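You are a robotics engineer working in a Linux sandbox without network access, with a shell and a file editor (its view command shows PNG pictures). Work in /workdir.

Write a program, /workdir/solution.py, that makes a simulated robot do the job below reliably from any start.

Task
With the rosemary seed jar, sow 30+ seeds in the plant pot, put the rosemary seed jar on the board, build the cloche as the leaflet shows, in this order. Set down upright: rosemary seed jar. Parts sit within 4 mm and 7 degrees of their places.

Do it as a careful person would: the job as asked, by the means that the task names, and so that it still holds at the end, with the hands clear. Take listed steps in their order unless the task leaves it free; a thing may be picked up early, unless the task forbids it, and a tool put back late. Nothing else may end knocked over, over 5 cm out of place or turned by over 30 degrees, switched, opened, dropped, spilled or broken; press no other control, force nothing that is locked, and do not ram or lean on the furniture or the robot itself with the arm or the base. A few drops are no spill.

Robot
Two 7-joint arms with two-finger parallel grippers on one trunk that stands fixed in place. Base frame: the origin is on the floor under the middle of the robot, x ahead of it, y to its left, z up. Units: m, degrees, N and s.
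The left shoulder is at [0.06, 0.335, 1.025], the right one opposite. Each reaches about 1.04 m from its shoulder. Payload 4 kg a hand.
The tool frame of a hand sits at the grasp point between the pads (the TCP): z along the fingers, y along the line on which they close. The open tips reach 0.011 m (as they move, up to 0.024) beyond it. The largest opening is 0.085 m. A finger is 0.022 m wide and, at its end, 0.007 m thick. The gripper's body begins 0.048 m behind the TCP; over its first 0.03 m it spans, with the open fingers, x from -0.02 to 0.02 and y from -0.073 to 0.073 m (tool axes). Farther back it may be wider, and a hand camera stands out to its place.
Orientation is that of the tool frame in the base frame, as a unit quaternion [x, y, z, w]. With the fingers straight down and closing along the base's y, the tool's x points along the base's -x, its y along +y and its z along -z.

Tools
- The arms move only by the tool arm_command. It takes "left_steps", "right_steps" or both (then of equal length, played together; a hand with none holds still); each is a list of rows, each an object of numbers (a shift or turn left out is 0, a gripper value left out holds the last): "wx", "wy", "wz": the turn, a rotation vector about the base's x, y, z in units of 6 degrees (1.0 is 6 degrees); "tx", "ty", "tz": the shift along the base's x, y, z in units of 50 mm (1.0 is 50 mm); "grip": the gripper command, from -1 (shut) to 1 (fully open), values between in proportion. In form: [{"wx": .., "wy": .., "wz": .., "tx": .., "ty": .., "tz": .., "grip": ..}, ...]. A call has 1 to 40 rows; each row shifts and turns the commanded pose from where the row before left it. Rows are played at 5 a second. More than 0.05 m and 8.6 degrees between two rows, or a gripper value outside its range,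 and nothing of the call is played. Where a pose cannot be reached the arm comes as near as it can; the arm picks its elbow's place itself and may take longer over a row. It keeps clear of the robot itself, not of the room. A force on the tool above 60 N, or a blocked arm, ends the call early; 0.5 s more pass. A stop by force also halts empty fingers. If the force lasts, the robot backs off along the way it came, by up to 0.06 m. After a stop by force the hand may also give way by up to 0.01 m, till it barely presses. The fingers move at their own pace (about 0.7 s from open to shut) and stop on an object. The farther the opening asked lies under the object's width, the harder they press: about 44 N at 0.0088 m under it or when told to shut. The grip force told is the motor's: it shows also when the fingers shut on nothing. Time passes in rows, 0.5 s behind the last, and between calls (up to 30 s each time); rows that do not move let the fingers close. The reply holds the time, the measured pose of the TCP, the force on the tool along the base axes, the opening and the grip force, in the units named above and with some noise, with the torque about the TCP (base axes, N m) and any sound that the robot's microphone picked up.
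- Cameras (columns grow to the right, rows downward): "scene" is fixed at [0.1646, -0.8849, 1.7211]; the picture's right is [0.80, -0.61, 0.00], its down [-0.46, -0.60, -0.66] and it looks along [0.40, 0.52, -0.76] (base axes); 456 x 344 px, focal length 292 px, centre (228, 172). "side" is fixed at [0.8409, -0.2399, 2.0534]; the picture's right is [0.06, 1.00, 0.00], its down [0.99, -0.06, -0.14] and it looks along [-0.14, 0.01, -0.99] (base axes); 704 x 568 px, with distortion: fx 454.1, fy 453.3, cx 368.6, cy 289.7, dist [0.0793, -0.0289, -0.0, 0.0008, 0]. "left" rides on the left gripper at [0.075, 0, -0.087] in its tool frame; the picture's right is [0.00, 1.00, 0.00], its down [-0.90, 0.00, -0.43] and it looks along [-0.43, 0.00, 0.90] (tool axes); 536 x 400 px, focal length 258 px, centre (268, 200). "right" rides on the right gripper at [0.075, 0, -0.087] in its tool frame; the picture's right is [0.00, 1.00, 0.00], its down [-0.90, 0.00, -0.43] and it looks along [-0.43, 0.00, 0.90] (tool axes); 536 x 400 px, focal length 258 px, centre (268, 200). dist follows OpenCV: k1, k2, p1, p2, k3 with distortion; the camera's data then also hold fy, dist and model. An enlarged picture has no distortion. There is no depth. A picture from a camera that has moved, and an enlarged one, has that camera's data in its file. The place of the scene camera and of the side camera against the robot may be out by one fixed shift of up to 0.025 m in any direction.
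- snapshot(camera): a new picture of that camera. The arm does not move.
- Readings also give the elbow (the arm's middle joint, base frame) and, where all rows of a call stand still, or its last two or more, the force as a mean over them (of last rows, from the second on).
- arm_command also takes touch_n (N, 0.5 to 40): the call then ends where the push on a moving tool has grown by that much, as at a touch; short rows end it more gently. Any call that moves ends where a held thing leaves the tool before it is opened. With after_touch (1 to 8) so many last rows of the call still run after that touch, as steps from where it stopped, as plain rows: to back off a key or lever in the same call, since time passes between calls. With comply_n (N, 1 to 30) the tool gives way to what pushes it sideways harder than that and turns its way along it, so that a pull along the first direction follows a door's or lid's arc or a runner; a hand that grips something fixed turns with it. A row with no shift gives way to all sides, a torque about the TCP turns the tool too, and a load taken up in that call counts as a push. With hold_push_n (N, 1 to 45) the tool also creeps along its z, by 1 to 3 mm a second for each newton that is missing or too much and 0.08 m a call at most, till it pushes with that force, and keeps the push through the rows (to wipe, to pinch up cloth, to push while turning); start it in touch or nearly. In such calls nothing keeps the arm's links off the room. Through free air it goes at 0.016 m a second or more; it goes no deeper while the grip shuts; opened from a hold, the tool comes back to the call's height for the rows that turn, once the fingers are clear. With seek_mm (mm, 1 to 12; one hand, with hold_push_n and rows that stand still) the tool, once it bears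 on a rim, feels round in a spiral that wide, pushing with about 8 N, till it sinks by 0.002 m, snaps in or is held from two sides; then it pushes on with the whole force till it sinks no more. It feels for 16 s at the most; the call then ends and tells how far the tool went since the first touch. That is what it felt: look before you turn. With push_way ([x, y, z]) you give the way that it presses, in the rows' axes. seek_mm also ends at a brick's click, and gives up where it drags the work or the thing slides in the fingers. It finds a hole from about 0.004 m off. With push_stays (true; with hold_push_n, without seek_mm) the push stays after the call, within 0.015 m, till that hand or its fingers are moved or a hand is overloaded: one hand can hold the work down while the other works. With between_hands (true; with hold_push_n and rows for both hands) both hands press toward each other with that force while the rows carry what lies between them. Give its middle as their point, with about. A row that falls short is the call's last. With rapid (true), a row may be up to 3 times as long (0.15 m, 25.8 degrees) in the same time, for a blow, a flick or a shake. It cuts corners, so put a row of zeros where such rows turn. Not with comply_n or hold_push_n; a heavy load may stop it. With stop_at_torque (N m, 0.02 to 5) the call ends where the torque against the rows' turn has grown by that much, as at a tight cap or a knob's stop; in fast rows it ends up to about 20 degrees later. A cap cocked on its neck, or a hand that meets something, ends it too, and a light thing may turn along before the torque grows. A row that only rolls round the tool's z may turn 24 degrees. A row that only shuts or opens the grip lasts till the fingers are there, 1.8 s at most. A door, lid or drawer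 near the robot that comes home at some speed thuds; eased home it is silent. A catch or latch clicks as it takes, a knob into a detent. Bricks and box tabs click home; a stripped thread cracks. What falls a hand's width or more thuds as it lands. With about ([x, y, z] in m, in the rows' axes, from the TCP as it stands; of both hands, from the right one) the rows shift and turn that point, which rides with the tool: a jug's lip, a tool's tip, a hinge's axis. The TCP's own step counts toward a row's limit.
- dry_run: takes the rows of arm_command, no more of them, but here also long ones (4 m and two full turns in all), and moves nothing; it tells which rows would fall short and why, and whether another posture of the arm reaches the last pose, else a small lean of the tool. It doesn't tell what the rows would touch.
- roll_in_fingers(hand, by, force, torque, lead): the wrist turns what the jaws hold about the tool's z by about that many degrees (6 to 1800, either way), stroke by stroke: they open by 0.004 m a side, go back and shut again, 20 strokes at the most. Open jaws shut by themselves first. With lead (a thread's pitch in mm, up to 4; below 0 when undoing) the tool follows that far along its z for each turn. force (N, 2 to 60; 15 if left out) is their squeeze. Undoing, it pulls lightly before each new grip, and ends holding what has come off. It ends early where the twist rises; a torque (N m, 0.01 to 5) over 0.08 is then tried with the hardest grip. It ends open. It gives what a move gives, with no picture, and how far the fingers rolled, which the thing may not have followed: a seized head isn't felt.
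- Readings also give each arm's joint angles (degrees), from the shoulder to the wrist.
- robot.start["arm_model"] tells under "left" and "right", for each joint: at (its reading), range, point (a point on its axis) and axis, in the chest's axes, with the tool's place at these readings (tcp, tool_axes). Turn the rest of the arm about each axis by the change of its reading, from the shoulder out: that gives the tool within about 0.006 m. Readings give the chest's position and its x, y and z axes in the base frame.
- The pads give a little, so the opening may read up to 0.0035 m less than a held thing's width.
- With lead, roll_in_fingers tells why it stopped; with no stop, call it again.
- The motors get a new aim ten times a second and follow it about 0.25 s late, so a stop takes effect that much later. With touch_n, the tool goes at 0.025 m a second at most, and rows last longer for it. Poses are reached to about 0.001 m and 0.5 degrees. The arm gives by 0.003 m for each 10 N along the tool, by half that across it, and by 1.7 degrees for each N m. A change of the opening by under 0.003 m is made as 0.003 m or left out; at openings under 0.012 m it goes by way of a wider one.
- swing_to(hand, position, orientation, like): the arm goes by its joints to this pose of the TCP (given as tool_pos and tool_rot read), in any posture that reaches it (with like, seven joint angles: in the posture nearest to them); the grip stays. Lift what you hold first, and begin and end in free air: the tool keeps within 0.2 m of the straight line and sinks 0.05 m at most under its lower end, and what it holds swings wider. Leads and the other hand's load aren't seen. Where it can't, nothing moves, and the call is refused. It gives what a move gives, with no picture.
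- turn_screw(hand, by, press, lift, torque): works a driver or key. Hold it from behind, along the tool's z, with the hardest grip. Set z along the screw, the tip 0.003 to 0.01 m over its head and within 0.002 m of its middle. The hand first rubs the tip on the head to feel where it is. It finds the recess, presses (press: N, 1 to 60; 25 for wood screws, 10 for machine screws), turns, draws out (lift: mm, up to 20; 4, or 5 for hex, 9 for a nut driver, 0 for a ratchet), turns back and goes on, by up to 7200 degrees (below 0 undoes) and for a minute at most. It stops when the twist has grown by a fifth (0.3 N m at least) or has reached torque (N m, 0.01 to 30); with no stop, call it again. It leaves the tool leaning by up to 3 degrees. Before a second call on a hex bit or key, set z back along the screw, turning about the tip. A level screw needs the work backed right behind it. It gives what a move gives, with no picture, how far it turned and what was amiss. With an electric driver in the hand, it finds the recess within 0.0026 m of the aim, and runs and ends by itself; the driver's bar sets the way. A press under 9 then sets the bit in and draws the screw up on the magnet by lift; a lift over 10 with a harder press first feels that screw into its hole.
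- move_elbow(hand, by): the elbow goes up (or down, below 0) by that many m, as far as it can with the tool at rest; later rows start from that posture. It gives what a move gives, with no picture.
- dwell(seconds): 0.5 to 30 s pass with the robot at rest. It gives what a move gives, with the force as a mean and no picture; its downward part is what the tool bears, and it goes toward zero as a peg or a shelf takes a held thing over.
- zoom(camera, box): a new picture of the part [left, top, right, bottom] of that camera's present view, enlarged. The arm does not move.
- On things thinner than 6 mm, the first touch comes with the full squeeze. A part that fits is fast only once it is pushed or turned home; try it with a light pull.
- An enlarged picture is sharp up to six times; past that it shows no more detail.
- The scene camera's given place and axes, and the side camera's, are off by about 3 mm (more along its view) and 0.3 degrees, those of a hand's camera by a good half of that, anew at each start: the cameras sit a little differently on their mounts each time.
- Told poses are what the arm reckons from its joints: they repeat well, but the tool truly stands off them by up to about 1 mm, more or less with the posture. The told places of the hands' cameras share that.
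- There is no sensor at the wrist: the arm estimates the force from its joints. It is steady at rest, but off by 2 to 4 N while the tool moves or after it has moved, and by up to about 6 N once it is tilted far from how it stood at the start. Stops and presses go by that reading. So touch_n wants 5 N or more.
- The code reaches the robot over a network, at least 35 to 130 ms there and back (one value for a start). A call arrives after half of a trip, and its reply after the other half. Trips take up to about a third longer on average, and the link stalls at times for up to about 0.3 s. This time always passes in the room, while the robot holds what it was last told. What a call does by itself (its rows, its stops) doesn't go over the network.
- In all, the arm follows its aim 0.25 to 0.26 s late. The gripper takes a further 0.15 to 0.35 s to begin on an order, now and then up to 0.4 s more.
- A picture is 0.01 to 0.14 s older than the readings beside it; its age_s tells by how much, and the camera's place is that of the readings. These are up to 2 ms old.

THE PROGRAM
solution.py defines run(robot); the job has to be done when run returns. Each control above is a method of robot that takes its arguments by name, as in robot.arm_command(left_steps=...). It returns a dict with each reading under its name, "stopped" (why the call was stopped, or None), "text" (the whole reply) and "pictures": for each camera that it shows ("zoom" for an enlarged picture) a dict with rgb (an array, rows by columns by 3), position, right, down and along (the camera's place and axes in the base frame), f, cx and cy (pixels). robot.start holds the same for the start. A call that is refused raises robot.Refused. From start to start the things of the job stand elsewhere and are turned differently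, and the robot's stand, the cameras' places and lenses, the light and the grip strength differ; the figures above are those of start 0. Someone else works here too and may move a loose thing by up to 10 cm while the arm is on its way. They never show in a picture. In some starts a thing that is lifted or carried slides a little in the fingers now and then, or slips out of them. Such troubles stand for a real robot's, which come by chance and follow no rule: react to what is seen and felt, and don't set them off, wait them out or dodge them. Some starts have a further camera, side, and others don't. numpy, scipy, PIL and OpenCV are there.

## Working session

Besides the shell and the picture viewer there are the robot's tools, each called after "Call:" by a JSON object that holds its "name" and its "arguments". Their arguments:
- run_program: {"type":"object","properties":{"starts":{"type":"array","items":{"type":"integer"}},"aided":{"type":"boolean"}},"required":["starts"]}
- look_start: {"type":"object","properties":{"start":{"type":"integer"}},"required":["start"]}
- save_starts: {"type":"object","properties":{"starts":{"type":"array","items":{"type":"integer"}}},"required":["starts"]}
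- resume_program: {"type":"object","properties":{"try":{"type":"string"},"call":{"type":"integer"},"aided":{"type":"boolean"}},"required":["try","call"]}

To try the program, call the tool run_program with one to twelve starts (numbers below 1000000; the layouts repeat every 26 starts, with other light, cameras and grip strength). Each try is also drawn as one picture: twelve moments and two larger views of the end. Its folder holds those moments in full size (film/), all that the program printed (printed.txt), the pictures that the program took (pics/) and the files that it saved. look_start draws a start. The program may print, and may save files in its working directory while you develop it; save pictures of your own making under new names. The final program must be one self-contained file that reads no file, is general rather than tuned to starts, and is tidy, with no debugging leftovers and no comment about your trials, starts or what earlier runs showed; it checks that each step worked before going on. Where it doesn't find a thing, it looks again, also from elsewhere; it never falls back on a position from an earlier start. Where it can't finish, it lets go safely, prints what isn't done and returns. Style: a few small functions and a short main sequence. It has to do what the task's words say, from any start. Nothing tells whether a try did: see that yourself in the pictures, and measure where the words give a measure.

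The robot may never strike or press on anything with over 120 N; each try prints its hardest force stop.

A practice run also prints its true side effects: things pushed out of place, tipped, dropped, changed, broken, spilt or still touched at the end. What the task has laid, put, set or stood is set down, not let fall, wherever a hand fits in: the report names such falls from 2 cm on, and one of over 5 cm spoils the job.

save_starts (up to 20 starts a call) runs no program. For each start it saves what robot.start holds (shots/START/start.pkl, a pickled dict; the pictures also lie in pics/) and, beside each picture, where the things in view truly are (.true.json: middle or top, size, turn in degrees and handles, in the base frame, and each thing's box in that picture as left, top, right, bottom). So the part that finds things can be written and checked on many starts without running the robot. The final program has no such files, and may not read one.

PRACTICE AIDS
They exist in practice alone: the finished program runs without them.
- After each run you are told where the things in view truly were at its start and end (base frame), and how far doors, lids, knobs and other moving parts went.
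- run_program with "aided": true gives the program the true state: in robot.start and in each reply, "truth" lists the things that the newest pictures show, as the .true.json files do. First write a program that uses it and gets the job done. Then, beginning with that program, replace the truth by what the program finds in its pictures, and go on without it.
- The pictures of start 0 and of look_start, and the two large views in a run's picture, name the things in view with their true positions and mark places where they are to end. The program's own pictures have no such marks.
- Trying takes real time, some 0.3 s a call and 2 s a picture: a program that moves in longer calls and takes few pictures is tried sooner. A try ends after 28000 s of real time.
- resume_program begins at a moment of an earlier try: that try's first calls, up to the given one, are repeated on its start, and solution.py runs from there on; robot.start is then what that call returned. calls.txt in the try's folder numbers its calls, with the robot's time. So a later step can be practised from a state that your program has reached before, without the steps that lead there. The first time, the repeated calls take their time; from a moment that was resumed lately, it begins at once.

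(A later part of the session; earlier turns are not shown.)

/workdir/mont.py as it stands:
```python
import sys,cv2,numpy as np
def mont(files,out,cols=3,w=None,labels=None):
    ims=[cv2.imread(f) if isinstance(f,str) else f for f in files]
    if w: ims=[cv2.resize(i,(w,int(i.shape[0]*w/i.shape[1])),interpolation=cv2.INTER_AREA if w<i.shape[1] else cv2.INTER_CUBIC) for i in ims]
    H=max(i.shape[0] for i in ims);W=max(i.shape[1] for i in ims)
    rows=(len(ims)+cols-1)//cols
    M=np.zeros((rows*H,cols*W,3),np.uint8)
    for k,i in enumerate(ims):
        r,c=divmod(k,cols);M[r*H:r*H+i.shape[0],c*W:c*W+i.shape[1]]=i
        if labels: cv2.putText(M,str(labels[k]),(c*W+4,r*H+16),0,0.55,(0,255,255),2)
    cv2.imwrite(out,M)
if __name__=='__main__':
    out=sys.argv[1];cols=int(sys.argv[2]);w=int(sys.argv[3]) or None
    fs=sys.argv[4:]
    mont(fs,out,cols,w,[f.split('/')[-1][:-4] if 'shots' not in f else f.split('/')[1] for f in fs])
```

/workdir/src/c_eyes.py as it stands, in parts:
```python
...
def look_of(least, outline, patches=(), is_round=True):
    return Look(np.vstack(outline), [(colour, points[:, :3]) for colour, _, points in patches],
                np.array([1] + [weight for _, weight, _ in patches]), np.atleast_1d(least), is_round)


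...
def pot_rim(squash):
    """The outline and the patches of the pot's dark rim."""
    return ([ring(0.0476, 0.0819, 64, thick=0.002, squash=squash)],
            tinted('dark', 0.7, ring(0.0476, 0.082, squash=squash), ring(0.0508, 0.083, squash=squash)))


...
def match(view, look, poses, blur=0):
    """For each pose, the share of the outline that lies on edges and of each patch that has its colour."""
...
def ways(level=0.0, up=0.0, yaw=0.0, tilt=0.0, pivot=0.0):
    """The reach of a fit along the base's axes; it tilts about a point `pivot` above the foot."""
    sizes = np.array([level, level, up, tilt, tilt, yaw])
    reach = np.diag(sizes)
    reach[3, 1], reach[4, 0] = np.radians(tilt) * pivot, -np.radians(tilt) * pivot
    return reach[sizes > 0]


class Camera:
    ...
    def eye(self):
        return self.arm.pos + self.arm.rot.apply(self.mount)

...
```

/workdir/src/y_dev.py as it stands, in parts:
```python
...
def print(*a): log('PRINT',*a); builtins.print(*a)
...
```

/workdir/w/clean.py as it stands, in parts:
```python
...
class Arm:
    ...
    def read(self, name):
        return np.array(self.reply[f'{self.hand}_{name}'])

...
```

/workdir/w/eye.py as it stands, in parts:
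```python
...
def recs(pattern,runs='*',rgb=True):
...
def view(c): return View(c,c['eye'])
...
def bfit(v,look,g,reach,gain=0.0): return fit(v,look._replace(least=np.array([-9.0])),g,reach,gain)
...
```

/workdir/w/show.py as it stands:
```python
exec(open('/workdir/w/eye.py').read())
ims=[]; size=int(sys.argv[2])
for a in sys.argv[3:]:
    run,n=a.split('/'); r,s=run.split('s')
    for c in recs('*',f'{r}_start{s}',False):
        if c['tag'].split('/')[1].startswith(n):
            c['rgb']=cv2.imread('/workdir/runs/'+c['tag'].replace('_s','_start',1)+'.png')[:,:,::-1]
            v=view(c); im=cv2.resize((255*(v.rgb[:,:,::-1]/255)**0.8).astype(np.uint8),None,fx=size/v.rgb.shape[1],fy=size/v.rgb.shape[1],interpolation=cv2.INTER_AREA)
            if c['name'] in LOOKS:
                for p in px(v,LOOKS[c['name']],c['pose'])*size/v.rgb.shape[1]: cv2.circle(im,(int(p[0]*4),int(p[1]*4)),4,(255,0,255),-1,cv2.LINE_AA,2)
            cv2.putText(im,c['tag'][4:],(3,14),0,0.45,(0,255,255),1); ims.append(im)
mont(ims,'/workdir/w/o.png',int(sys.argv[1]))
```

```bash
cd /workdir; grep -n "" runs/021_start40/log.txt | sed -n 30,48p | cut -c1-200; grep -n "" runs/021_start40/calls.txt | sed -n 98,118p | cut -c1-260; python w/show.py 3 500 021s40/031 021s40/032 021s40/033 021s40/034 021s40/035 021s40/036
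```

```text
30:  134 c78   see 024_pot 0.80 1.00 d [1.1 0.9 0.0] err [1.9 -0.3 0.8] 
31:  134 c79 count_seeds 157
32:  150 c81 begin ('left', 'y0 l70', ['l4', 'r5', 'r0'])
33:  151 c83   see 025_pot 0.68 1.00 d [-0.0 -0.7 0.0] err [1.8 -1.0 0.8] 
34:  154 c85   see 026_pot 0.88 1.00 d [-1.4 0.5 0.3] err [0.4 -0.5 1.0] 
35:  156 c87   see 027_pot 0.88 1.00 d [0.5 -0.1 -0.1] err [0.9 -0.7 1.0] 
36:  158 c89   see 028_pot 0.89 1.00 d [-0.5 -0.0 -0.2] err [0.5 -0.7 0.8] 
37:  160 c91   see 029_pot 0.79 1.00 d [0.4 0.1 0.1] err [0.9 -0.7 0.9] 
38:  165 c96   see 030_held-pot 0.82 1.00 d [0.3 0.2 0.5] err [0.2 0.5 0.8] tilt 0.3/0 w 77.5
39:  172 c99 stop: stopped in row 1 (left hand): the held thing left the tool;  F [-2.2, 0.3, 5.5] w 0.0833 []
40:  173 c101   NOT 031_held-pot 0.14 0.56 d [-16.9 13.6 -8.0] err [-12.9 7.5 17.8] tilt 11.1/0 w 78.7
41:  173 c102   NOT 032_held-pot 0.19 0.59 d [-15.3 14.1 -8.0] err [-11.3 10.1 17.8] tilt 9.3/0 w 78.7
42:  173 c102 PRINT Setback: the pot is not in the fingers.
43:  173 c103   NOT 033_held-pot 0.20 0.59 d [-15.4 14.2 -8.0] err [-11.4 10.1 17.8] tilt 9.4/0 w 78.7
44:  173 c104   NOT 034_held-pot 0.15 0.55 d [-16.9 13.6 -8.0] err [-12.9 7.5 17.8] tilt 11.0/0 w 78.7
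45:  173 c104 PRINT the pot is not in the fingers
46:  184 c108 stop: None F [-0.1, 0.9, 1.9] w 0.0852 ['heard: thud']
47:  184 c108 begin ('left', 'y0 l36', ['l4', 'l0', 'r0'])
48:  184 c110 MOVED pot [-15.0 0.0 -1.0] yaw -1.0 tilt 169
98:98 170.9 s arm_command
99:99 171.5 s arm_command
100:100 172.8 s dwell
101:101 172.8 s zoom
102:102 173.4 s zoom
103:103 174.1 s zoom
104:104 174.7 s zoom
105:105 176.4 s arm_command
106:106 178.3 s arm_command
107:107 180.5 s arm_command
108:108 184.4 s swing_to
109:109 184.4 s zoom
110:110 184.5 s zoom
111:111 184.6 s zoom
112:112 184.6 s zoom
113:113 185.8 s zoom
114:114 186.2 s zoom
115:115 187.4 s zoom
116:116 187.8 s zoom
117:117 188.2 s zoom
118:118 188.6 s zoom
```

View /workdir/w/o.png

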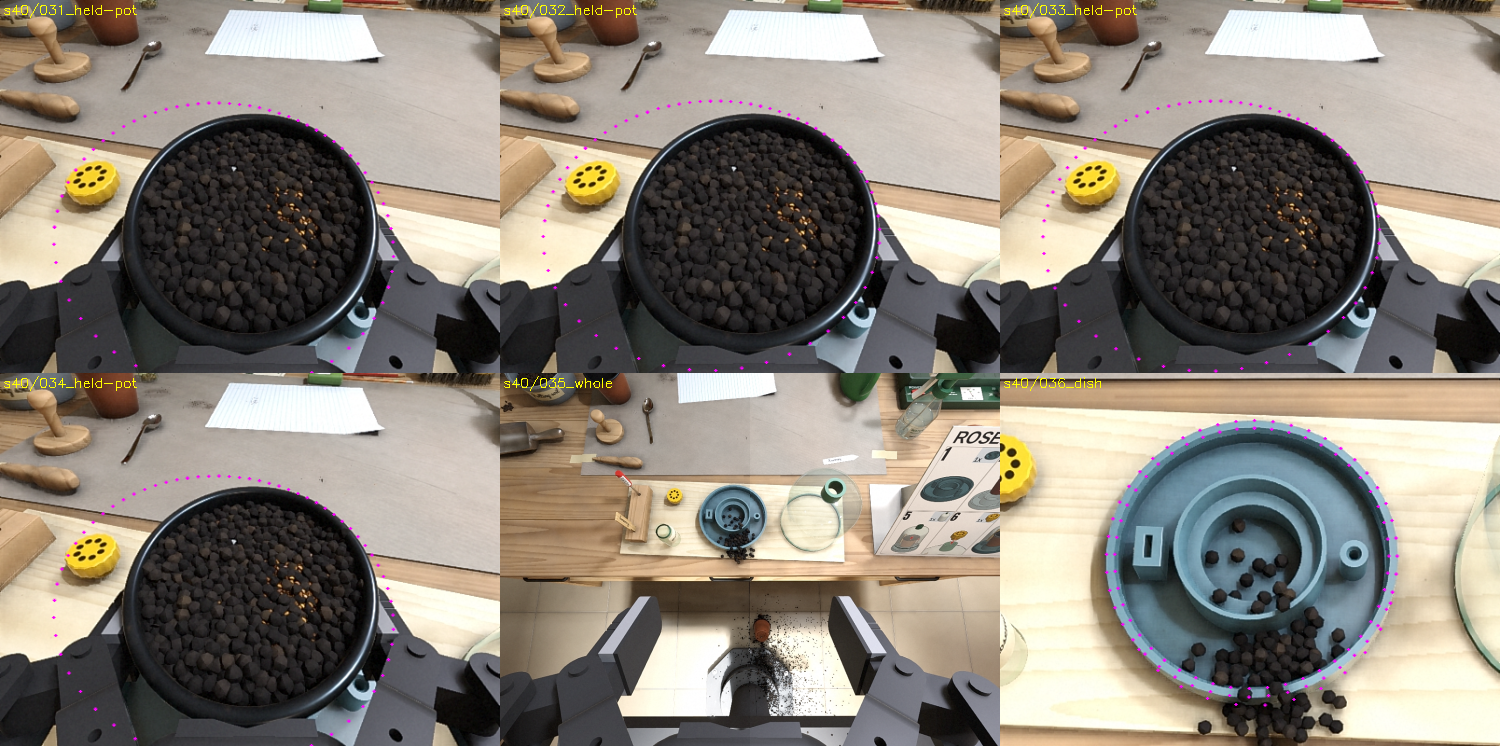

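```bash
cd /workdir; cat > w/t13.py <<'EOF'
exec(open('/workdir/w/eye.py').read())
np.set_printoptions(precision=4)
for c in recs('held-pot','021_start40'):
    T=c['truth']; print(c['tag'],'tcp',c['tcp'],'guess',c['guess'],{k:(T[k]['centre'],T[k]['foot_top_z'],T[k]['tilt']) for k in T if k in('pot','dish')})
c=recs('held-pot','021_start40')[1]; v=view(c)
for sq in (1,0.97,0.94,0.9):
    look=look_of(0.5,*pot_rim(sq),is_round=False)
    t=time.time(); p=bfit(v,look,c['guess'],ways(0.02,0.03,tilt=12,pivot=0.082)); print(sq,p,match(v,look,p[None]),time.time()-t)
    t=time.time(); p=bfit(v,look,c['guess'],ways(0.02,0.03)); print(sq,p,match(v,look,p[None]),time.time()-t)
EOF
python w/t13.py; grep -h "left the tool" runs/02[01]*/log.txt | cut -c1-130; cat runs/021_start40/printed.txt | head; ls runs/021_start40 | grep -v "png\|pkl"
```

```text
021_s40/030_held-pot tcp [0.9751 0.0195 0.8579] guess [  0.9788   0.0191   0.8193  -0.1593  -0.094  -89.9434] {'pot': ([0.979, 0.019, 0.862], [0.819, 0.905], 0), 'dish': ([0.673, 0.038, 0.826], [0.808, 0.845], 0)}
021_s40/031_held-pot tcp [0.669  0.0379 0.8989] guess [  0.6731   0.0387   0.8608  -0.0794  -0.1337 -78.0249] {'pot': ([0.675, 0.039, 0.878], [0.835, 0.921], 0), 'dish': ([0.673, 0.038, 0.826], [0.808, 0.845], 0)}
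021_s40/032_held-pot tcp [0.669  0.0379 0.8989] guess [  0.6731   0.0387   0.8608  -0.0794  -0.1337 -78.0249] {'pot': ([0.675, 0.039, 0.878], [0.835, 0.921], 0), 'dish': ([0.673, 0.038, 0.826], [0.808, 0.845], 0)}
021_s40/033_held-pot tcp [0.669  0.0379 0.8989] guess [  0.6731   0.0387   0.8608  -0.0794  -0.1337 -78.0249] {'pot': ([0.675, 0.039, 0.878], [0.835, 0.921], 0), 'dish': ([0.673, 0.038, 0.826], [0.808, 0.845], 0)}
021_s40/034_held-pot tcp [0.669  0.0379 0.8989] guess [  0.6731   0.0387   0.8608  -0.0794  -0.1337 -78.0249] {'pot': ([0.675, 0.039, 0.878], [0.835, 0.921], 0), 'dish': ([0.673, 0.038, 0.826], [0.808, 0.845], 0)}
1 [  0.6896   0.0366   0.831   -4.6074 -12.1319 -78.0249] [[0.4323 0.9356 0.2502]] 0.5022799968719482
1 [  0.6807   0.0426   0.8313  -0.0794  -0.1337 -78.0249] [[0.3669 0.8701 0.4211]] 0.5820648670196533
0.97 [  0.684    0.0394   0.8308  -1.8769  -4.1768 -78.0249] [[0.5587 1.     0.4338]] 0.4729154109954834
0.97 [  0.682    0.0414   0.8308  -0.0794  -0.1337 -78.0249] [[0.4656 1.     0.4199]] 0.5393939018249512
0.94 [  0.6816   0.0415   0.832    1.4284  -2.3468 -78.0249] [[0.6894 1.     0.4319]] 0.48543739318847656
0.94 [  0.6815   0.0407   0.8315  -0.0794  -0.1337 -78.0249] [[0.6146 1.     0.4557]] 0.5740129947662354
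0.9 [  0.6772   0.0391   0.8349  -0.8349   0.2655 -78.0249] [[0.7396 1.     0.464 ]] 0.47643542289733887
0.9 [  0.6762   0.0394   0.8355  -0.0794  -0.1337 -78.0249] [[0.6799 1.     0.4381]] 0.5434632301330566
  162 c94 stop: stopped in row 1 (left hand): the held thing left the tool;  F [0.1, -1.9, 2.9] w 0.0851 []
  166 c96 stop: stopped in row 3 (left hand): the held thing left the tool;  F [1.3, -1.5, 0.0] w 0.0773 []
  180 c98 stop: stopped in row 1 (right hand): the held thing left the tool; F [0.4, -0.9, -0.7] w 0.0852 []
  233 c139 stop: stopped in row 5 (right hand): the held thing left the tool; F [-0.1, 0.3, 2.6] w 0.0 []
  209 c121 stop: stopped in row 9 (right hand): the held thing left the tool; F [2.2, -3.5, 2.0] w 0.076 []
  189 c102 stop: stopped in row 12 (right hand): the held thing left the tool F [0.8, 1.6, -1.2] w 0.0776 []
  225 c133 stop: stopped in row 4 (right hand): the held thing left the tool; F [-2.3, -0.1, -0.2] w 0.0 ['head pan, tilt: [-0.8, 
  196 c112 stop: stopped in row 13 (left hand): the held thing left the tool; F [4.3, -3.5, 4.0] w 0.0772 []
  204 c129 stop: stopped in row 14 (left hand): the held thing left the tool; F [1.3, -1.6, 6.0] w 0.0772 []
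  172 c99 stop: stopped in row 1 (left hand): the held thing left the tool;  F [-2.2, 0.3, 5.5] w 0.0833 []
  168 c121 stop: stopped in row 13 (left hand): the held thing left the tool; F [-0.4, 0.9, 0.1] w 0.0772 []
  197 c119 stop: stopped in row 12 (right hand): the held thing left the tool F [-1.3, 0.4, 0.1] w 0.0771 []
  235 c139 stop: stopped in row 5 (left hand): the held thing left the tool;  F [-1.5, -1.3, -1.3] w 0.0 []
  166 c95 stop: stopped in row 1 (right hand): the held thing left the tool; F [-0.5, -1.9, 0.6] w 0.0775 []
  192 c120 stop: stopped in row 14 (right hand): the held thing left the tool F [-0.8, -2.9, 2.7] w 0.0776 []
  180 c113 stop: stopped in row 13 (left hand): the held thing left the tool; F [1.3, 1.7, 3.2] w 0.0772 []
  151 c98 stop: stopped in row 1 (right hand): the held thing left the tool; F [-1.9, 4.0, -4.4] w 0.0775 []
  234 c140 stop: stopped in row 5 (right hand): the held thing left the tool; F [1.3, -0.2, 1.0] w 0.0 []
  284 c168 stop: stopped in row 6 (left hand): the held thing left the tool;  F [-0.7, 0.2, 0.0] w 0.0 []
  221 c160 stop: stopped in row 13 (left hand): the held thing left the tool; F [-0.7, -1.3, 3.6] w 0.0772 []
Setback: the pot is not in the fingers.
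the pot is not in the fingers
Stopped: not found standing: pot. Not done: pot, stake, thermometer, dome, plug.
calls.txt
film
log.txt
pics
printed.txt
solution.py
```

```bash
cd /workdir; for f in $(grep -l "left the tool.*w 0.085" runs/02[01]*/log.txt); do echo $f; grep -B3 -A8 "left the tool.*w 0.085" $f | cut -c1-170; done; grep  "left the tool" runs/02[01]*/log.txt | cut -c1-75,110-140
```

```text
runs/020_start27/log.txt
  156 c88   see 027_pot 1.30(0.80) d [0.4 -0.1 0.8] err [-0.5 -0.9 1.2] 
  157 c90   see 028_pot 1.31(0.81) d [-0.1 0.4 -0.2] err [-0.6 -0.5 1.0] 
  159 c92   see 029_pot 1.27(0.77) d [0.2 -0.0 -0.1] err [-0.4 -0.5 0.9] 
  162 c94 stop: stopped in row 1 (left hand): the held thing left the tool;  F [0.1, -1.9, 2.9] w 0.0851 []
  166 c96 stop: stopped in row 3 (left hand): the held thing left the tool;  F [1.3, -1.5, 0.0] w 0.0773 []
  167 c98   see 030_held-pot 0.78(0.78) d [2.3 0.1 -2.3] err [0.2 -0.1 0.3] dyaw -32.3 tilt 0.3/0 w 77.3
  168 c100   see 031_held-pot 0.79(0.79) d [-0.0 0.2 0.0] err [0.2 -0.1 0.6] dyaw -32.3 tilt 0.4/0 w 77.3
  174 c104   see 032_held-pot 0.73(0.73) d [-0.2 0.1 0.0] err [0.1 0.4 0.9] dyaw -32.0 tilt 0.1/0 w 77.3
  174 c104 bring_over ('y-12 l70', ['l5'])
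  178 c109   see 033_dish 0.65(0.53) d [-2.7 1.1 0.0] err [-2.5 1.5 0.0] 
  178 c110   see 034_held-pot 0.74(0.74) d [0.1 0.0 -0.1] err [0.1 -0.1 0.8] dyaw -32.0 tilt 0.1/0 w 77.3
  185 c115 stop: stopped in row 12 (left hand): the force on the tool changed F [2.5, 0.3, 1.4] w 0.0773 []
runs/020_start28/log.txt
  172 c92   see 029_pot 1.31(0.81) d [0.1 -0.3 -0.0] err [-1.0 1.4 0.2] 
  174 c94   see 030_pot 1.29(0.79) d [-0.0 0.0 -0.1] err [-1.0 1.4 0.1] 
  176 c96   see 031_pot 1.27(0.77) d [-0.2 0.3 -0.2] err [-1.2 1.7 -0.1] 
  180 c98 stop: stopped in row 1 (right hand): the held thing left the tool; F [0.4, -0.9, -0.7] w 0.0852 []
  182 c101   see 032_held-pot 0.82(0.82) d [0.7 1.6 0.7] err [-1.1 1.2 0.2] dyaw -38.8 tilt 0.6/0 w 77.2
  188 c105   see 033_held-pot 0.79(0.79) d [-0.1 -0.1 -0.1] err [-0.9 0.8 1.3] dyaw -39.2 tilt 0.3/0 w 77.2
  188 c105 bring_over ('y48 l71', ['r6'])
  191 c108   NOT 034_dish 0.43(0.31) d [0.7 -6.0 0.0] err [0.9 -4.3 0.0] 
  191 c113   NOT 036_dish 0.41(0.35) d [2.2 -1.7 0.0] err [429.2 585.3 0.0] 
  191 c114   NOT 037_dish 0.34(0.34) d [4.8 -1.2 0.0] err [-24.2 217.8 0.0] 
  191 c115   NOT 038_dish 0.42(0.32) d [1.9 -3.4 0.0] err [0.9 -4.4 0.0] 
  191 c116   NOT 039_dish 0.21(0.21) d [-3.0 0.0 0.0] err [184.0 691.0 0.0] 
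runs/020_start27/log.txt:  162 c94 stop: stopped in row 1 (left hand): the  -1.9, 2.9] w 0.0851 []
runs/020_start27/log.txt:  166 c96 stop: stopped in row 3 (left hand): the  -1.5, 0.0] w 0.0773 []
runs/020_start28/log.txt:  180 c98 stop: stopped in row 1 (right hand): the -0.9, -0.7] w 0.0852 []
runs/020_start28/log.txt:  233 c139 stop: stopped in row 5 (right hand): th1, 0.3, 2.6] w 0.0 []
runs/020_start29/log.txt:  209 c121 stop: stopped in row 9 (right hand): th, -3.5, 2.0] w 0.076 []
runs/020_start30/log.txt:  189 c102 stop: stopped in row 12 (right hand): t, 1.6, -1.2] w 0.0776 []
runs/020_start33/log.txt:  225 c133 stop: stopped in row 4 (right hand): th3, -0.1, -0.2] w 0.0 ['head pan
runs/020_start37/log.txt:  196 c112 stop: stopped in row 13 (left hand): th, -3.5, 4.0] w 0.0772 []
runs/021_start39/log.txt:  204 c129 stop: stopped in row 14 (left hand): th, -1.6, 6.0] w 0.0772 []
runs/021_start40/log.txt:  172 c99 stop: stopped in row 1 (left hand): the , 0.3, 5.5] w 0.0833 []
runs/021_start42/log.txt:  168 c121 stop: stopped in row 13 (left hand): th4, 0.9, 0.1] w 0.0772 []
runs/021_start43/log.txt:  197 c119 stop: stopped in row 12 (right hand): t3, 0.4, 0.1] w 0.0771 []
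runs/021_start43/log.txt:  235 c139 stop: stopped in row 5 (left hand): the5, -1.3, -1.3] w 0.0 []
runs/021_start44/log.txt:  166 c95 stop: stopped in row 1 (right hand): the, -1.9, 0.6] w 0.0775 []
runs/021_start45/log.txt:  192 c120 stop: stopped in row 14 (right hand): t8, -2.9, 2.7] w 0.0776 []
runs/021_start46/log.txt:  180 c113 stop: stopped in row 13 (left hand): th, 1.7, 3.2] w 0.0772 []
runs/021_start47/log.txt:  151 c98 stop: stopped in row 1 (right hand): the, 4.0, -4.4] w 0.0775 []
runs/021_start48/log.txt:  234 c140 stop: stopped in row 5 (right hand): th, -0.2, 1.0] w 0.0 []
runs/021_start48/log.txt:  284 c168 stop: stopped in row 6 (left hand): the7, 0.2, 0.0] w 0.0 []
runs/021_start49/log.txt:  221 c160 stop: stopped in row 13 (left hand): th7, -1.3, 3.6] w 0.0772 []
```

```bash
cd /workdir; grep -A70 "sits ('thermometer" runs/021_start46/log.txt | cut -c1-190 | head -60; echo; grep -A50 "sits ('thermometer" runs/021_start44/log.txt | cut -c1-150 | head -22
```

```text
  286 c185 sits ('thermometer', True)
  308 c188 begin ('right', 'y0 l20', ['linf', 'r3', 'l1'])
  310 c191   see 059_dome 0.65 1.00 d [-0.5 0.4 0.3] err [-0.7 0.5 0.3] 
  312 c193   see 060_dome 0.65 1.00 d [0.2 -0.1 -0.3] err [-0.6 0.4 0.0] 
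  314 c195   see 061_dome 0.65 1.00 d [0.3 -0.0 -0.1] err [-0.3 0.4 -0.0] 
  316 c197   see 062_dome 0.65 1.00 d [0.1 -0.3 -0.6] err [-0.2 0.1 -0.7] 
  321 c202   see 063_held-dome 0.55 0.92 d [1.5 1.1 0.3] err [0.6 0.2 0.1] tilt 0.4/0 w 38.1
  328 c206   see 064_held-dome 0.45 0.55 d [-0.1 -1.6 0.3] err [-0.6 0.2 0.9] tilt 0.6/1 w 38.1
  328 c206 bring_over ('y34 l19', ['r2'])
  328 c207   see 065_dish-under-glass 0.44 d [-1.4 1.2 0.0] err [-0.1 0.9 0.2] 
  335 c210 lower (False, 'foot 0.8445 aim 0.8452', [-0.4, 0.1, 1.5])
  335 c211   see 066_held-dome 0.28 0.78 d [13.2 12.7 0.7] err [5.0 5.5 1.2] tilt 6.4/0 w 38.1
  341 c216 stop: stopped in row 4 (right hand): the force on the tool changed F [0.2, 0.4, -0.2] w 0.0381 []
  341 c216 lower (True, 'foot 0.8282 aim 0.8092', [0.2, 0.4, -0.2])
  343 c217 stop: None F [-0.2, 0.6, -3.6] w 0.0381 ['right hand out of reach, approached as far as the arm can: row 7 (row 7: joint 4 at its en']
  343 c218   see 067_held-dome 0.46 0.69 d [-4.2 -4.8 0.9] err [0.0 -1.2 3.1] tilt 2.4/2 w 38.1
  343 c219   see 068_dish-under-glass 0.57 d [0.4 -0.5 0.0] err [0.2 0.4 0.2] 
  347 c221 stop: None F [0.9, 0.5, -1.6] w 0.0381 ['right hand out of reach, approached as far as the arm can: row 2 (row 2: joint 4 at its en']
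  348 c222 stop: None F [0.0, -0.2, -3.5] w 0.0381 ['right hand out of reach, approached as far as the arm can: row 1 (row 1: joint 4 at its en']
  349 c223 stop: None F [0.4, 1.0, -3.2] w 0.0381 ['right hand out of reach, approached as far as the arm can: row 1 (row 1: joint 4 at its en']
  354 c224 lower (False, 'foot 0.8440 aim 0.8452', [0.7, -0.2, 0.6])
  354 c225   see 069_held-dome 0.39 0.61 d [-2.1 2.5 -0.1] err [-1.6 0.1 1.9] tilt 1.7/2 w 38.1
  357 c226 stop: stopped in row 12 (right hand): the force on the tool passed F [-0.7, -0.3, 2.0] w 0.0381 ['stops so far: 1, the hardest at 65 N']
  359 c228   NOT 070_held-dome 0.26 0.76 d [5.6 1.0 1.0] err [4.9 4.5 1.4] tilt 6.5/0 w 38.1
  359 c229   NOT 071_held-dome 0.23 0.79 d [9.0 6.9 0.2] err [7.4 8.1 0.6] tilt 7.9/0 w 38.1
  359 c229 PRINT Setback: the dome is not in the fingers.
  359 c230   NOT 072_held-dome 0.23 0.78 d [4.6 0.9 0.9] err [4.3 4.4 1.3] tilt 6.3/0 w 38.1
  359 c231   NOT 073_held-dome 0.24 0.79 d [6.1 7.3 0.1] err [6.2 8.0 0.5] tilt 7.5/0 w 38.1
  359 c231 PRINT the dome is not in the fingers
  366 c234 stop: None F [-0.1, 0.4, -1.0] w 0.07 ['right hand out of reach, approached as far as the arm can: row 4 (row 4: joint 4 at its en', 'stops so far: 1, the hardest at 65 N']
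  386 c236 begin ('left', 'y0 l36', ['l0', 'r0', 'r1'])
  386 c241   NOT 075_dish 0.45 0.35 d [0.9 -2.1 0.0] err [-0.1 0.9 0.2] 
  386 c242   NOT 076_dish 0.19 0.23 d [1.0 1.2 0.0] err [40.0 4.2 0.2] 
  386 c243   NOT 077_dish 0.18 0.39 d [10.6 -11.4 0.0] err [33.6 19.6 0.2] 
  386 c244   NOT 078_dish 0.16 0.28 d [11.9 -7.6 0.0] err [-17.1 7.4 0.2] 
  386 c245   see 079_dome 0.37 1.00 d [2.1 1.7 0.0] err [4.1 1.7 -7.7] 
  393 c246 begin ('left', 'y0 l36', ['l0', 'r0'])
  393 c251   NOT 081_dish 0.53 0.28 d [-2.0 -3.4 0.0] err [1.0 -0.4 0.2] 
  393 c252   NOT 082_dish 0.30 0.51 d [0.8 -0.0 0.0] err [451.8 539.0 0.2] 
  393 c253   NOT 083_dish 0.12 0.21 d [2.2 4.7 0.0] err [409.2 515.7 0.2] 
  393 c254   NOT 084_dish 0.16 0.00 d [7.5 -0.2 0.0] err [438.5 -357.2 0.2] 
  400 c255 begin ('left', 'y0 l36', ['l0', 'r1'])
  400 c260   NOT 086_dish 0.46 0.38 d [0.8 -2.0 0.0] err [-0.2 1.0 0.2] 
  400 c261   NOT 087_dish 0.19 0.16 d [-11.1 3.4 0.0] err [19.9 6.4 0.2] 
  400 c262   NOT 088_dish 0.19 0.23 d [11.7 -12.0 0.0] err [-17.3 7.0 0.2] 
  400 c263   NOT 089_dish 0.13 0.11 d [-1.3 -2.7 0.0] err [81.7 4.3 0.2] 
  406 c264 begin ('left', 'y0 l36', ['l0', 'rinf'])
  406 c269   see 091_dish 0.55 0.45 d [1.6 -2.0 0.0] err [0.6 1.0 0.2] 
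  406 c270   NOT 092_sockets 0.13 d [-0.8 0.1 0.0] err [-0.1 1.1 0.2] dyaw -34.2 
  416 c271 begin ('left', 'y-48 l20', ['l0', 'r11'])
  418 c274   see 093_dome 0.43 1.00 d [-2.7 -3.3 5.0] err [1.4 -1.7 -2.7] 
  420 c276   see 094_dome 0.50 1.00 d [-1.9 1.9 2.6] err [-0.5 0.2 -0.1] 
  421 c278   see 095_dome 0.50 1.00 d [0.1 0.2 -0.1] err [-0.4 0.4 -0.2] 
  423 c280   see 096_dome 0.52 0.99 d [0.0 0.0 -0.2] err [-0.3 0.5 -0.4] 
  429 c285   see 097_held-dome 0.49 0.83 d [-1.3 -2.5 -0.0] err [-1.0 -0.8 -0.4] tilt 0.8/0 w 38.1
  433 c289   see 098_held-dome 0.66 0.52 d [0.9 2.2 0.5] err [-1.0 0.2 0.7] tilt 0.3/0 w 38.1
  433 c289 bring_over ('y-48 l20', ['l0'])
  433 c290   see 099_dish-under-glass 0.62 d [-1.0 -1.3 0.0] err [-0.4 -0.3 0.2] 
  442 c295 lower (False, 'foot 0.8451 aim 0.8452', [-0.8, -0.4, -1.6])
  442 c296   see 100_held-dome 0.49 0.79 d [2.2 0.3 -0.3] err [0.9 0.5 -0.2] tilt 0.5/0 w 38.1

  289 c183 sits ('thermometer', True)
  318 c186 begin ('right', 'y-12 l20', ['linf', 'r0', 'l1'])
  321 c189   see 059_dome 0.66 1.00 d [-2.6 -2.7 -0.2] err [-0.6 0.0 -0.2] 
  322 c191   see 060_dome 0.68 1.00 d [0.1 0.1 -0.5] err [-0.5 0.2 -0.7] 
  324 c193   see 061_dome 0.66 1.00 d [-0.0 0.1 -0.0] err [-0.5 0.2 -0.7] 
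  326 c195   see 062_dome 0.66 1.00 d [0.1 -0.1 0.0] err [-0.4 0.1 -0.6] 
  331 c200   see 063_held-dome 0.55 0.89 d [-0.0 1.6 0.3] err [-1.3 1.0 0.1] tilt 0.4/0 w 37.1
  339 c204   see 064_held-dome 0.43 0.61 d [0.9 -0.7 -0.1] err [-0.3 -0.2 -0.3] tilt 0.2/0 w 37.1
  339 c204 bring_over ('y35 l20', ['r0'])
  339 c205   see 065_dish-under-glass 0.47 d [-2.1 -2.8 0.0] err [0.2 0.5 -0.9] 
  346 c207 lower (False, 'foot 0.8438 aim 0.8441', [-1.0, 0.6, 0.0])
  346 c208   NOT 066_held-dome 0.25 0.74 d [4.4 11.8 1.6] err [0.0 3.9 1.4] tilt 5.0/0 w 37.1
  346 c209   NOT 067_held-dome 0.26 0.79 d [20.1 21.2 1.2] err [9.1 8.7 1.0] tilt 9.3/0 w 37.1
  346 c209 PRINT Setback: the dome is not in the fingers.
  346 c210   NOT 068_held-dome 0.24 0.82 d [16.2 16.5 0.2] err [7.4 6.5 0.0] tilt 7.3/0 w 37.1
  346 c211   NOT 069_held-dome 0.23 0.79 d [4.7 10.9 1.1] err [0.4 3.0 0.9] tilt 4.5/0 w 37.1
  346 c211 PRINT the dome is not in the fingers
  374 c216 begin ('left', 'y0 l36', ['l0', 'r0', 'r1'])
  374 c217 MOVED thermometer [1.0 5.0 0.0] yaw 1.0 tilt 3
  374 c221   NOT 071_dish 0.52 0.20 d [5.6 -0.7 0.0] err [1.6 1.3 -0.9] 
  374 c222   NOT 072_dish 0.23 0.39 d [-6.4 5.0 0.0] err [37.6 -1.0 -0.9] 
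  374 c223   NOT 073_dish 0.19 0.31 d [-4.4 -2.7 0.0] err [19.6 15.3 -0.9] 
```

```bash
cd /workdir; grep "NOT" runs/021_start49/log.txt | cut -c1-130; grep -h "NOT" runs/021_start{39,41,42,43,45,48}/log.txt | grep -v dish | cut -c1-130
```

```text
   18 c9   NOT 002_dish 0.81 0.17 d [11.3 -10.5 0.0] err [-1.7 0.5 0.0] 
   18 c10   NOT 003_dish 0.34 0.00 d [-1.5 -1.0 0.0] err [457.5 554.0 0.0] 
   18 c11   NOT 004_dish 0.24 0.00 d [-2.3 2.4 0.0] err [-7.3 -190.6 0.0] 
   18 c12   NOT 005_dish 0.27 0.11 d [12.0 5.2 0.0] err [-25.0 -3.8 0.0] 
   18 c13   NOT 006_dome 0.70 0.16 d [0.7 -0.8 0.0] err [-1.3 1.2 0.0] 
   18 c14   NOT 007_dome 0.16 0.55 d [-0.8 -0.3 0.0] err [-10.8 217.7 0.0] 
   18 c15   NOT 008_dome 0.28 0.24 d [-1.2 -0.7 0.0] err [-39.2 229.3 0.0] 
   18 c16   NOT 009_dome 0.12 0.65 d [-0.5 -2.8 0.0] err [281.5 -68.8 0.0] 
   30 c25   NOT 014_dish 0.78 0.01 d [4.4 -10.3 0.0] err [-0.6 0.7 0.0] 
   30 c26   NOT 015_dish 0.44 0.00 d [-2.6 -0.8 0.0] err [448.4 554.2 0.0] 
   30 c27   NOT 016_dish 0.20 0.00 d [-0.7 0.1 0.0] err [414.3 535.1 0.0] 
   30 c28   NOT 017_dish 0.22 0.30 d [-1.7 0.8 0.0] err [-34.7 -8.2 0.0] 
   38 c36   NOT 021_sockets 0.26 d [-2.0 -2.0 0.0] err [-7.2 2.4 0.0] dyaw -5.6 
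   42 c42   NOT 023_dish 0.46 0.02 d [7.8 1.6 0.0] err [-5.2 16.6 0.0] 
   42 c43   NOT 024_dish 0.41 0.00 d [0.3 1.1 0.0] err [455.3 540.1 0.0] 
   42 c44   NOT 025_dish 0.20 0.00 d [-0.7 0.3 0.0] err [414.3 535.3 0.0] 
   42 c45   NOT 026_dish 0.24 0.17 d [2.1 3.4 0.0] err [-38.9 6.4 0.0] 
  210 c146   NOT 055_dish 0.49 0.31 d [0.6 0.6 0.0] err [-3.5 0.6 0.0] 
  210 c151   NOT 057_dish 0.47 0.31 d [1.5 1.6 0.0] err [-3.5 0.6 0.0] 
  210 c152   NOT 058_dish 0.40 0.00 d [7.8 6.4 0.0] err [474.8 609.4 0.0] 
  210 c153   NOT 059_dish 0.22 0.00 d [2.2 -4.8 0.0] err [-18.8 -213.8 0.0] 
  210 c154   NOT 060_dish 0.17 0.25 d [4.2 2.4 0.0] err [-36.8 1.4 0.0] 
  321 c233   NOT 082_dome 0.65 0.00 d [-2.5 -1.6 -0.1] err [-2.5 -0.0 -0.1] 
  338 c242   NOT 084_dish 0.62 0.08 d [-0.5 -2.2 0.0] err [-1.5 0.8 -2.2] 
  338 c243   NOT 085_dish 0.29 0.13 d [8.6 -10.9 0.0] err [-16.4 12.1 -2.2] 
  338 c244   NOT 086_dish 0.25 0.00 d [-2.0 6.3 0.0] err [-7.0 -190.7 -2.2] 
  338 c245   NOT 087_dish 0.33 0.00 d [-0.3 2.1 0.0] err [462.7 557.1 -2.2] 
  338 c246   NOT 088_dome 0.70 0.17 d [0.4 -0.2 0.0] err [-1.6 1.8 0.0] 
  338 c247   NOT 089_dome 0.22 0.00 d [1.0 -0.4 0.0] err [3.0 217.6 0.0] 
  338 c248   NOT 090_dome 0.19 0.00 d [5.8 -2.3 0.0] err [-4.2 335.7 0.0] 
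  338 c249   NOT 091_dome 0.13 0.63 d [0.6 -4.3 0.0] err [278.6 -66.3 0.0] 
  346 c255   NOT 093_dish 0.64 0.00 d [4.4 -6.9 0.0] err [-0.6 0.1 -2.2] 
  346 c256   NOT 094_dish 0.42 0.00 d [-0.7 -3.1 0.0] err [450.3 555.9 -2.2] 
  346 c257   NOT 095_dish 0.21 0.00 d [1.1 1.5 0.0] err [416.1 536.5 -2.2] 
  346 c258   NOT 096_dish 0.23 0.06 d [1.4 0.2 0.0] err [-31.6 -12.8 -2.2] 
  354 c265   NOT 099_dish 0.55 0.11 d [4.2 -7.0 0.0] err [-0.8 0.0 -2.2] 
  354 c266   NOT 100_dish 0.22 0.24 d [2.6 -0.5 0.0] err [33.6 6.5 -2.2] 
  354 c267   NOT 101_dish 0.26 0.00 d [-2.3 2.8 0.0] err [-7.3 -190.2 -2.2] 
  354 c268   NOT 102_dish 0.25 0.12 d [12.0 -2.3 0.0] err [-21.0 16.7 -2.2] 
  359 c274   NOT 104_dish 0.42 0.00 d [-2.1 -1.8 0.0] err [456.9 541.2 -2.2] 
  359 c275   NOT 105_dish 0.38 0.00 d [4.2 -5.8 0.0] err [-4.8 13.2 -2.2] 
  359 c276   NOT 106_dish 0.19 0.00 d [-3.1 1.4 0.0] err [415.9 536.4 -2.2] 
  359 c277   NOT 107_dish 0.23 0.00 d [1.3 1.2 0.0] err [-3.7 -167.8 -2.2] 
  377 c285   NOT 110_sockets 0.24 d [-0.1 0.1 0.0] err [-4.2 0.4 -2.2] dyaw 0.5 
   18 c16   NOT 009_jar 0.67 0.49 d [-1.8 0.0 0.0] err [-2.8 -3.0 3.0] 
   18 c17   NOT 010_jar 0.37 0.00 d [0.2 1.3 0.0] err [27.2 -261.7 3.0] 
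   18 c18   NOT 011_jar 0.22 0.87 d [-2.9 3.0 0.0] err [-19.9 -340.0 3.0] 
   18 c19   NOT 012_jar 0.23 0.81 d [4.4 1.3 0.0] err [-12.6 -397.7 3.0] 
  408 c263   NOT 076_plug 0.57 0.06 d [0.5 0.2 0.4] err [-1.5 0.0 -0.1] 
```

```bash
cd /workdir; (time python w/t9.py '02[01]*' dome dish plug thermometer) 2>&1 | cut -c1-190 | tail -60
```

```text
   020_s36/070_dish good [0.68 0.39] [0.58 2.76 0.09]
   020_s36/075_dish good [0.7  0.37] [0.74 3.08 0.09]
   021_s38/033_dish good [0.29 0.19] [-0.54 -0.58  0.  ]
   021_s38/053_dish bad [0.45 0.75] [-1.3   8.17  8.13]
   021_s38/073_dish bad [0.45 0.75] [-1.29  8.58  8.13]
   021_s39/037_dish good [0.48 0.25] [-0.9  -1.17  0.  ]
   021_s39/039_dish good [0.47 0.25] [-0.78 -1.08  0.  ]
   021_s42/032_dish good [0.42 0.37] [-1.23  1.05  0.  ]
   021_s42/035_dish good [0.42 0.36] [-1.21  1.07  0.  ]
   021_s43/032_dish good [0.37 0.48] [-1.42 -1.35  0.  ]
   021_s43/036_dish good [0.39 0.5 ] [-1.37 -1.25  0.  ]
   021_s44/032_dish good [0.38 0.43] [2.31 1.34 0.  ]
   021_s44/034_dish good [0.37 0.39] [2.34 1.3  0.  ]
   021_s44/071_dish good [0.52 0.2 ] [ 1.62  1.31 -0.86]
   021_s44/077_dish good [0.58 0.3 ] [ 1.88  2.28 -0.86]
   021_s44/082_dish good [0.49 0.36] [ 1.59  2.06 -0.86]
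   021_s45/032_dish good [0.4  0.32] [-0.39  0.31  0.  ]
   021_s45/036_dish good [0.4  0.34] [-0.39  0.16  0.  ]
   021_s46/032_dish good [0.45 0.38] [2.82 0.93 0.  ]
   021_s46/034_dish good [0.45 0.36] [2.89 0.91 0.  ]
   021_s46/075_dish good [0.45 0.35] [-0.12  0.89  0.21]
   021_s46/081_dish good [0.53 0.28] [ 1.04 -0.37  0.21]
   021_s46/086_dish good [0.46 0.38] [-0.22  1.05  0.21]
   021_s47/033_dish good [0.28 0.28] [-1.44  1.38  0.  ]
   021_s47/037_dish good [0.28 0.24] [-1.41  1.35  0.  ]
   021_s47/061_dish good [0.37 0.68] [0.33 5.35 7.32]
   021_s47/077_dish good [0.4  0.41] [-2.   -0.46  7.32]
   021_s47/084_dish good [0.38 0.61] [-2.42  2.31  7.32]
   021_s47/091_dish good [0.34 0.69] [-2.12 -1.57  7.32]
   021_s48/032_dish good [0.36 0.33] [-1.79 -1.79  0.  ]
   021_s48/035_dish good [0.37 0.34] [-1.9  -1.73  0.  ]
   021_s49/002_dish good [0.81 0.17] [-1.71  0.46  0.  ]
   021_s49/014_dish good [0.78 0.01] [-0.56  0.7   0.  ]
   021_s49/055_dish good [0.49 0.31] [-3.54  0.62  0.  ]
   021_s49/057_dish good [0.47 0.31] [-3.54  0.64  0.  ]
   021_s49/084_dish good [0.62 0.08] [-1.51  0.78 -2.19]
   021_s49/093_dish good [0.64 0.  ] [-0.61  0.13 -2.19]
   021_s49/099_dish good [0.55 0.11] [-0.77  0.   -2.19]
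   021_s45/076_plug good [0.57 0.06] [-1.52  0.01 -0.09]
   020_s36/062_thermometer bad [0.35 0.94] [-87.34  65.89  16.9 ]
   020_s36/072_thermometer bad [0.36 0.93] [-86.55  66.32  16.9 ]
   020_s36/077_thermometer bad [0.35 0.96] [-86.34  66.64  16.9 ]
dish                search      [0.42 0.4 ] n 69 min 0.28 0.00 med 0.65 0.50 xy 1.8/6.8 z -2.2..7.3  BAD n98 max 0.46 0.99
dish                watch       [0.42 0.4 ] n 23 min 0.28 0.19 med 0.42 0.37 xy 2.8/7.0 z 0.0..0.0
dome                close_in    [0.35 0.4 ] n 85 min 0.43 0.00 med 0.68 1.00 xy 0.8/2.5 z -2.9..0.8
dome                search      [0.35 0.4 ] n 35 min 0.19 0.00 med 0.65 1.00 xy 1.8/6.5 z -7.7..0.0  BAD n22 max 0.37 0.99
dome                sits        [0.35 0.4 ] n 19 min 0.48 0.99 med 0.55 1.00 xy 0.7/1.7 z -1.8..0.8
held dome           inspect     [0.28] n 30 min 0.39 0.51 med 0.53 0.85 xy 1.1/1.9 z -2.2..1.2
held dome           None        [0.28] n  9 min 0.37 0.19 med 0.42 0.54 xy 0.4/1.1 z -1.2..0.1
held plug           inspect     [0.28] n 33 min 0.42 0.18 med 0.46 0.78 xy 0.5/1.3 z -1.6..0.3
plug                close_in    [0.35 0.35] n 84 min 0.42 0.38 med 0.53 1.00 xy 0.7/1.8 z -1.6..0.7
plug                search      [0.35 0.35] n 26 min 0.53 1.00 med 0.58 1.00 xy 1.6/4.6 z -1.0..0.0  BAD n20 max 0.50 1.00
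plug                sits        [0.35 0.35] n 20 min 0.41 0.06 med 0.55 0.90 xy 0.7/2.0 z -1.0..0.9
thermometer         close_in    [0.3 0.6] n 84 min 0.42 1.00 med 0.56 1.00 xy 3.5/8.1 z -1.2..2.5  BAD n3 max 0.21 0.75
thermometer         search      [0.3 0.6] n 45 min 0.55 0.70 med 0.67 1.00 xy 4.2/8.7 z -1.0..9.1  BAD n22 max 0.45 1.00
thermometer         sits        [0.3 0.6] n 19 min 0.37 0.75 med 0.65 1.00 xy 3.5/7.0 z -1.2..1.2  BAD n3 max 0.21 0.75

real	4m29.088s
user	4m26.655s
sys	0m2.609s
```

```bash
cd /workdir; python w/show.py 4 380 021s49/001 021s49/002 021s49/006 021s49/014 021s49/021 021s49/023 021s49/082 021s49/084 021s45/076 021s49/055 021s39/037 021s47/033; grep "NOT 009_jar 0.67" runs/021*/log.txt | cut -c1-40
```

```text
runs/021_start39/log.txt:   18 c16   NOT
```

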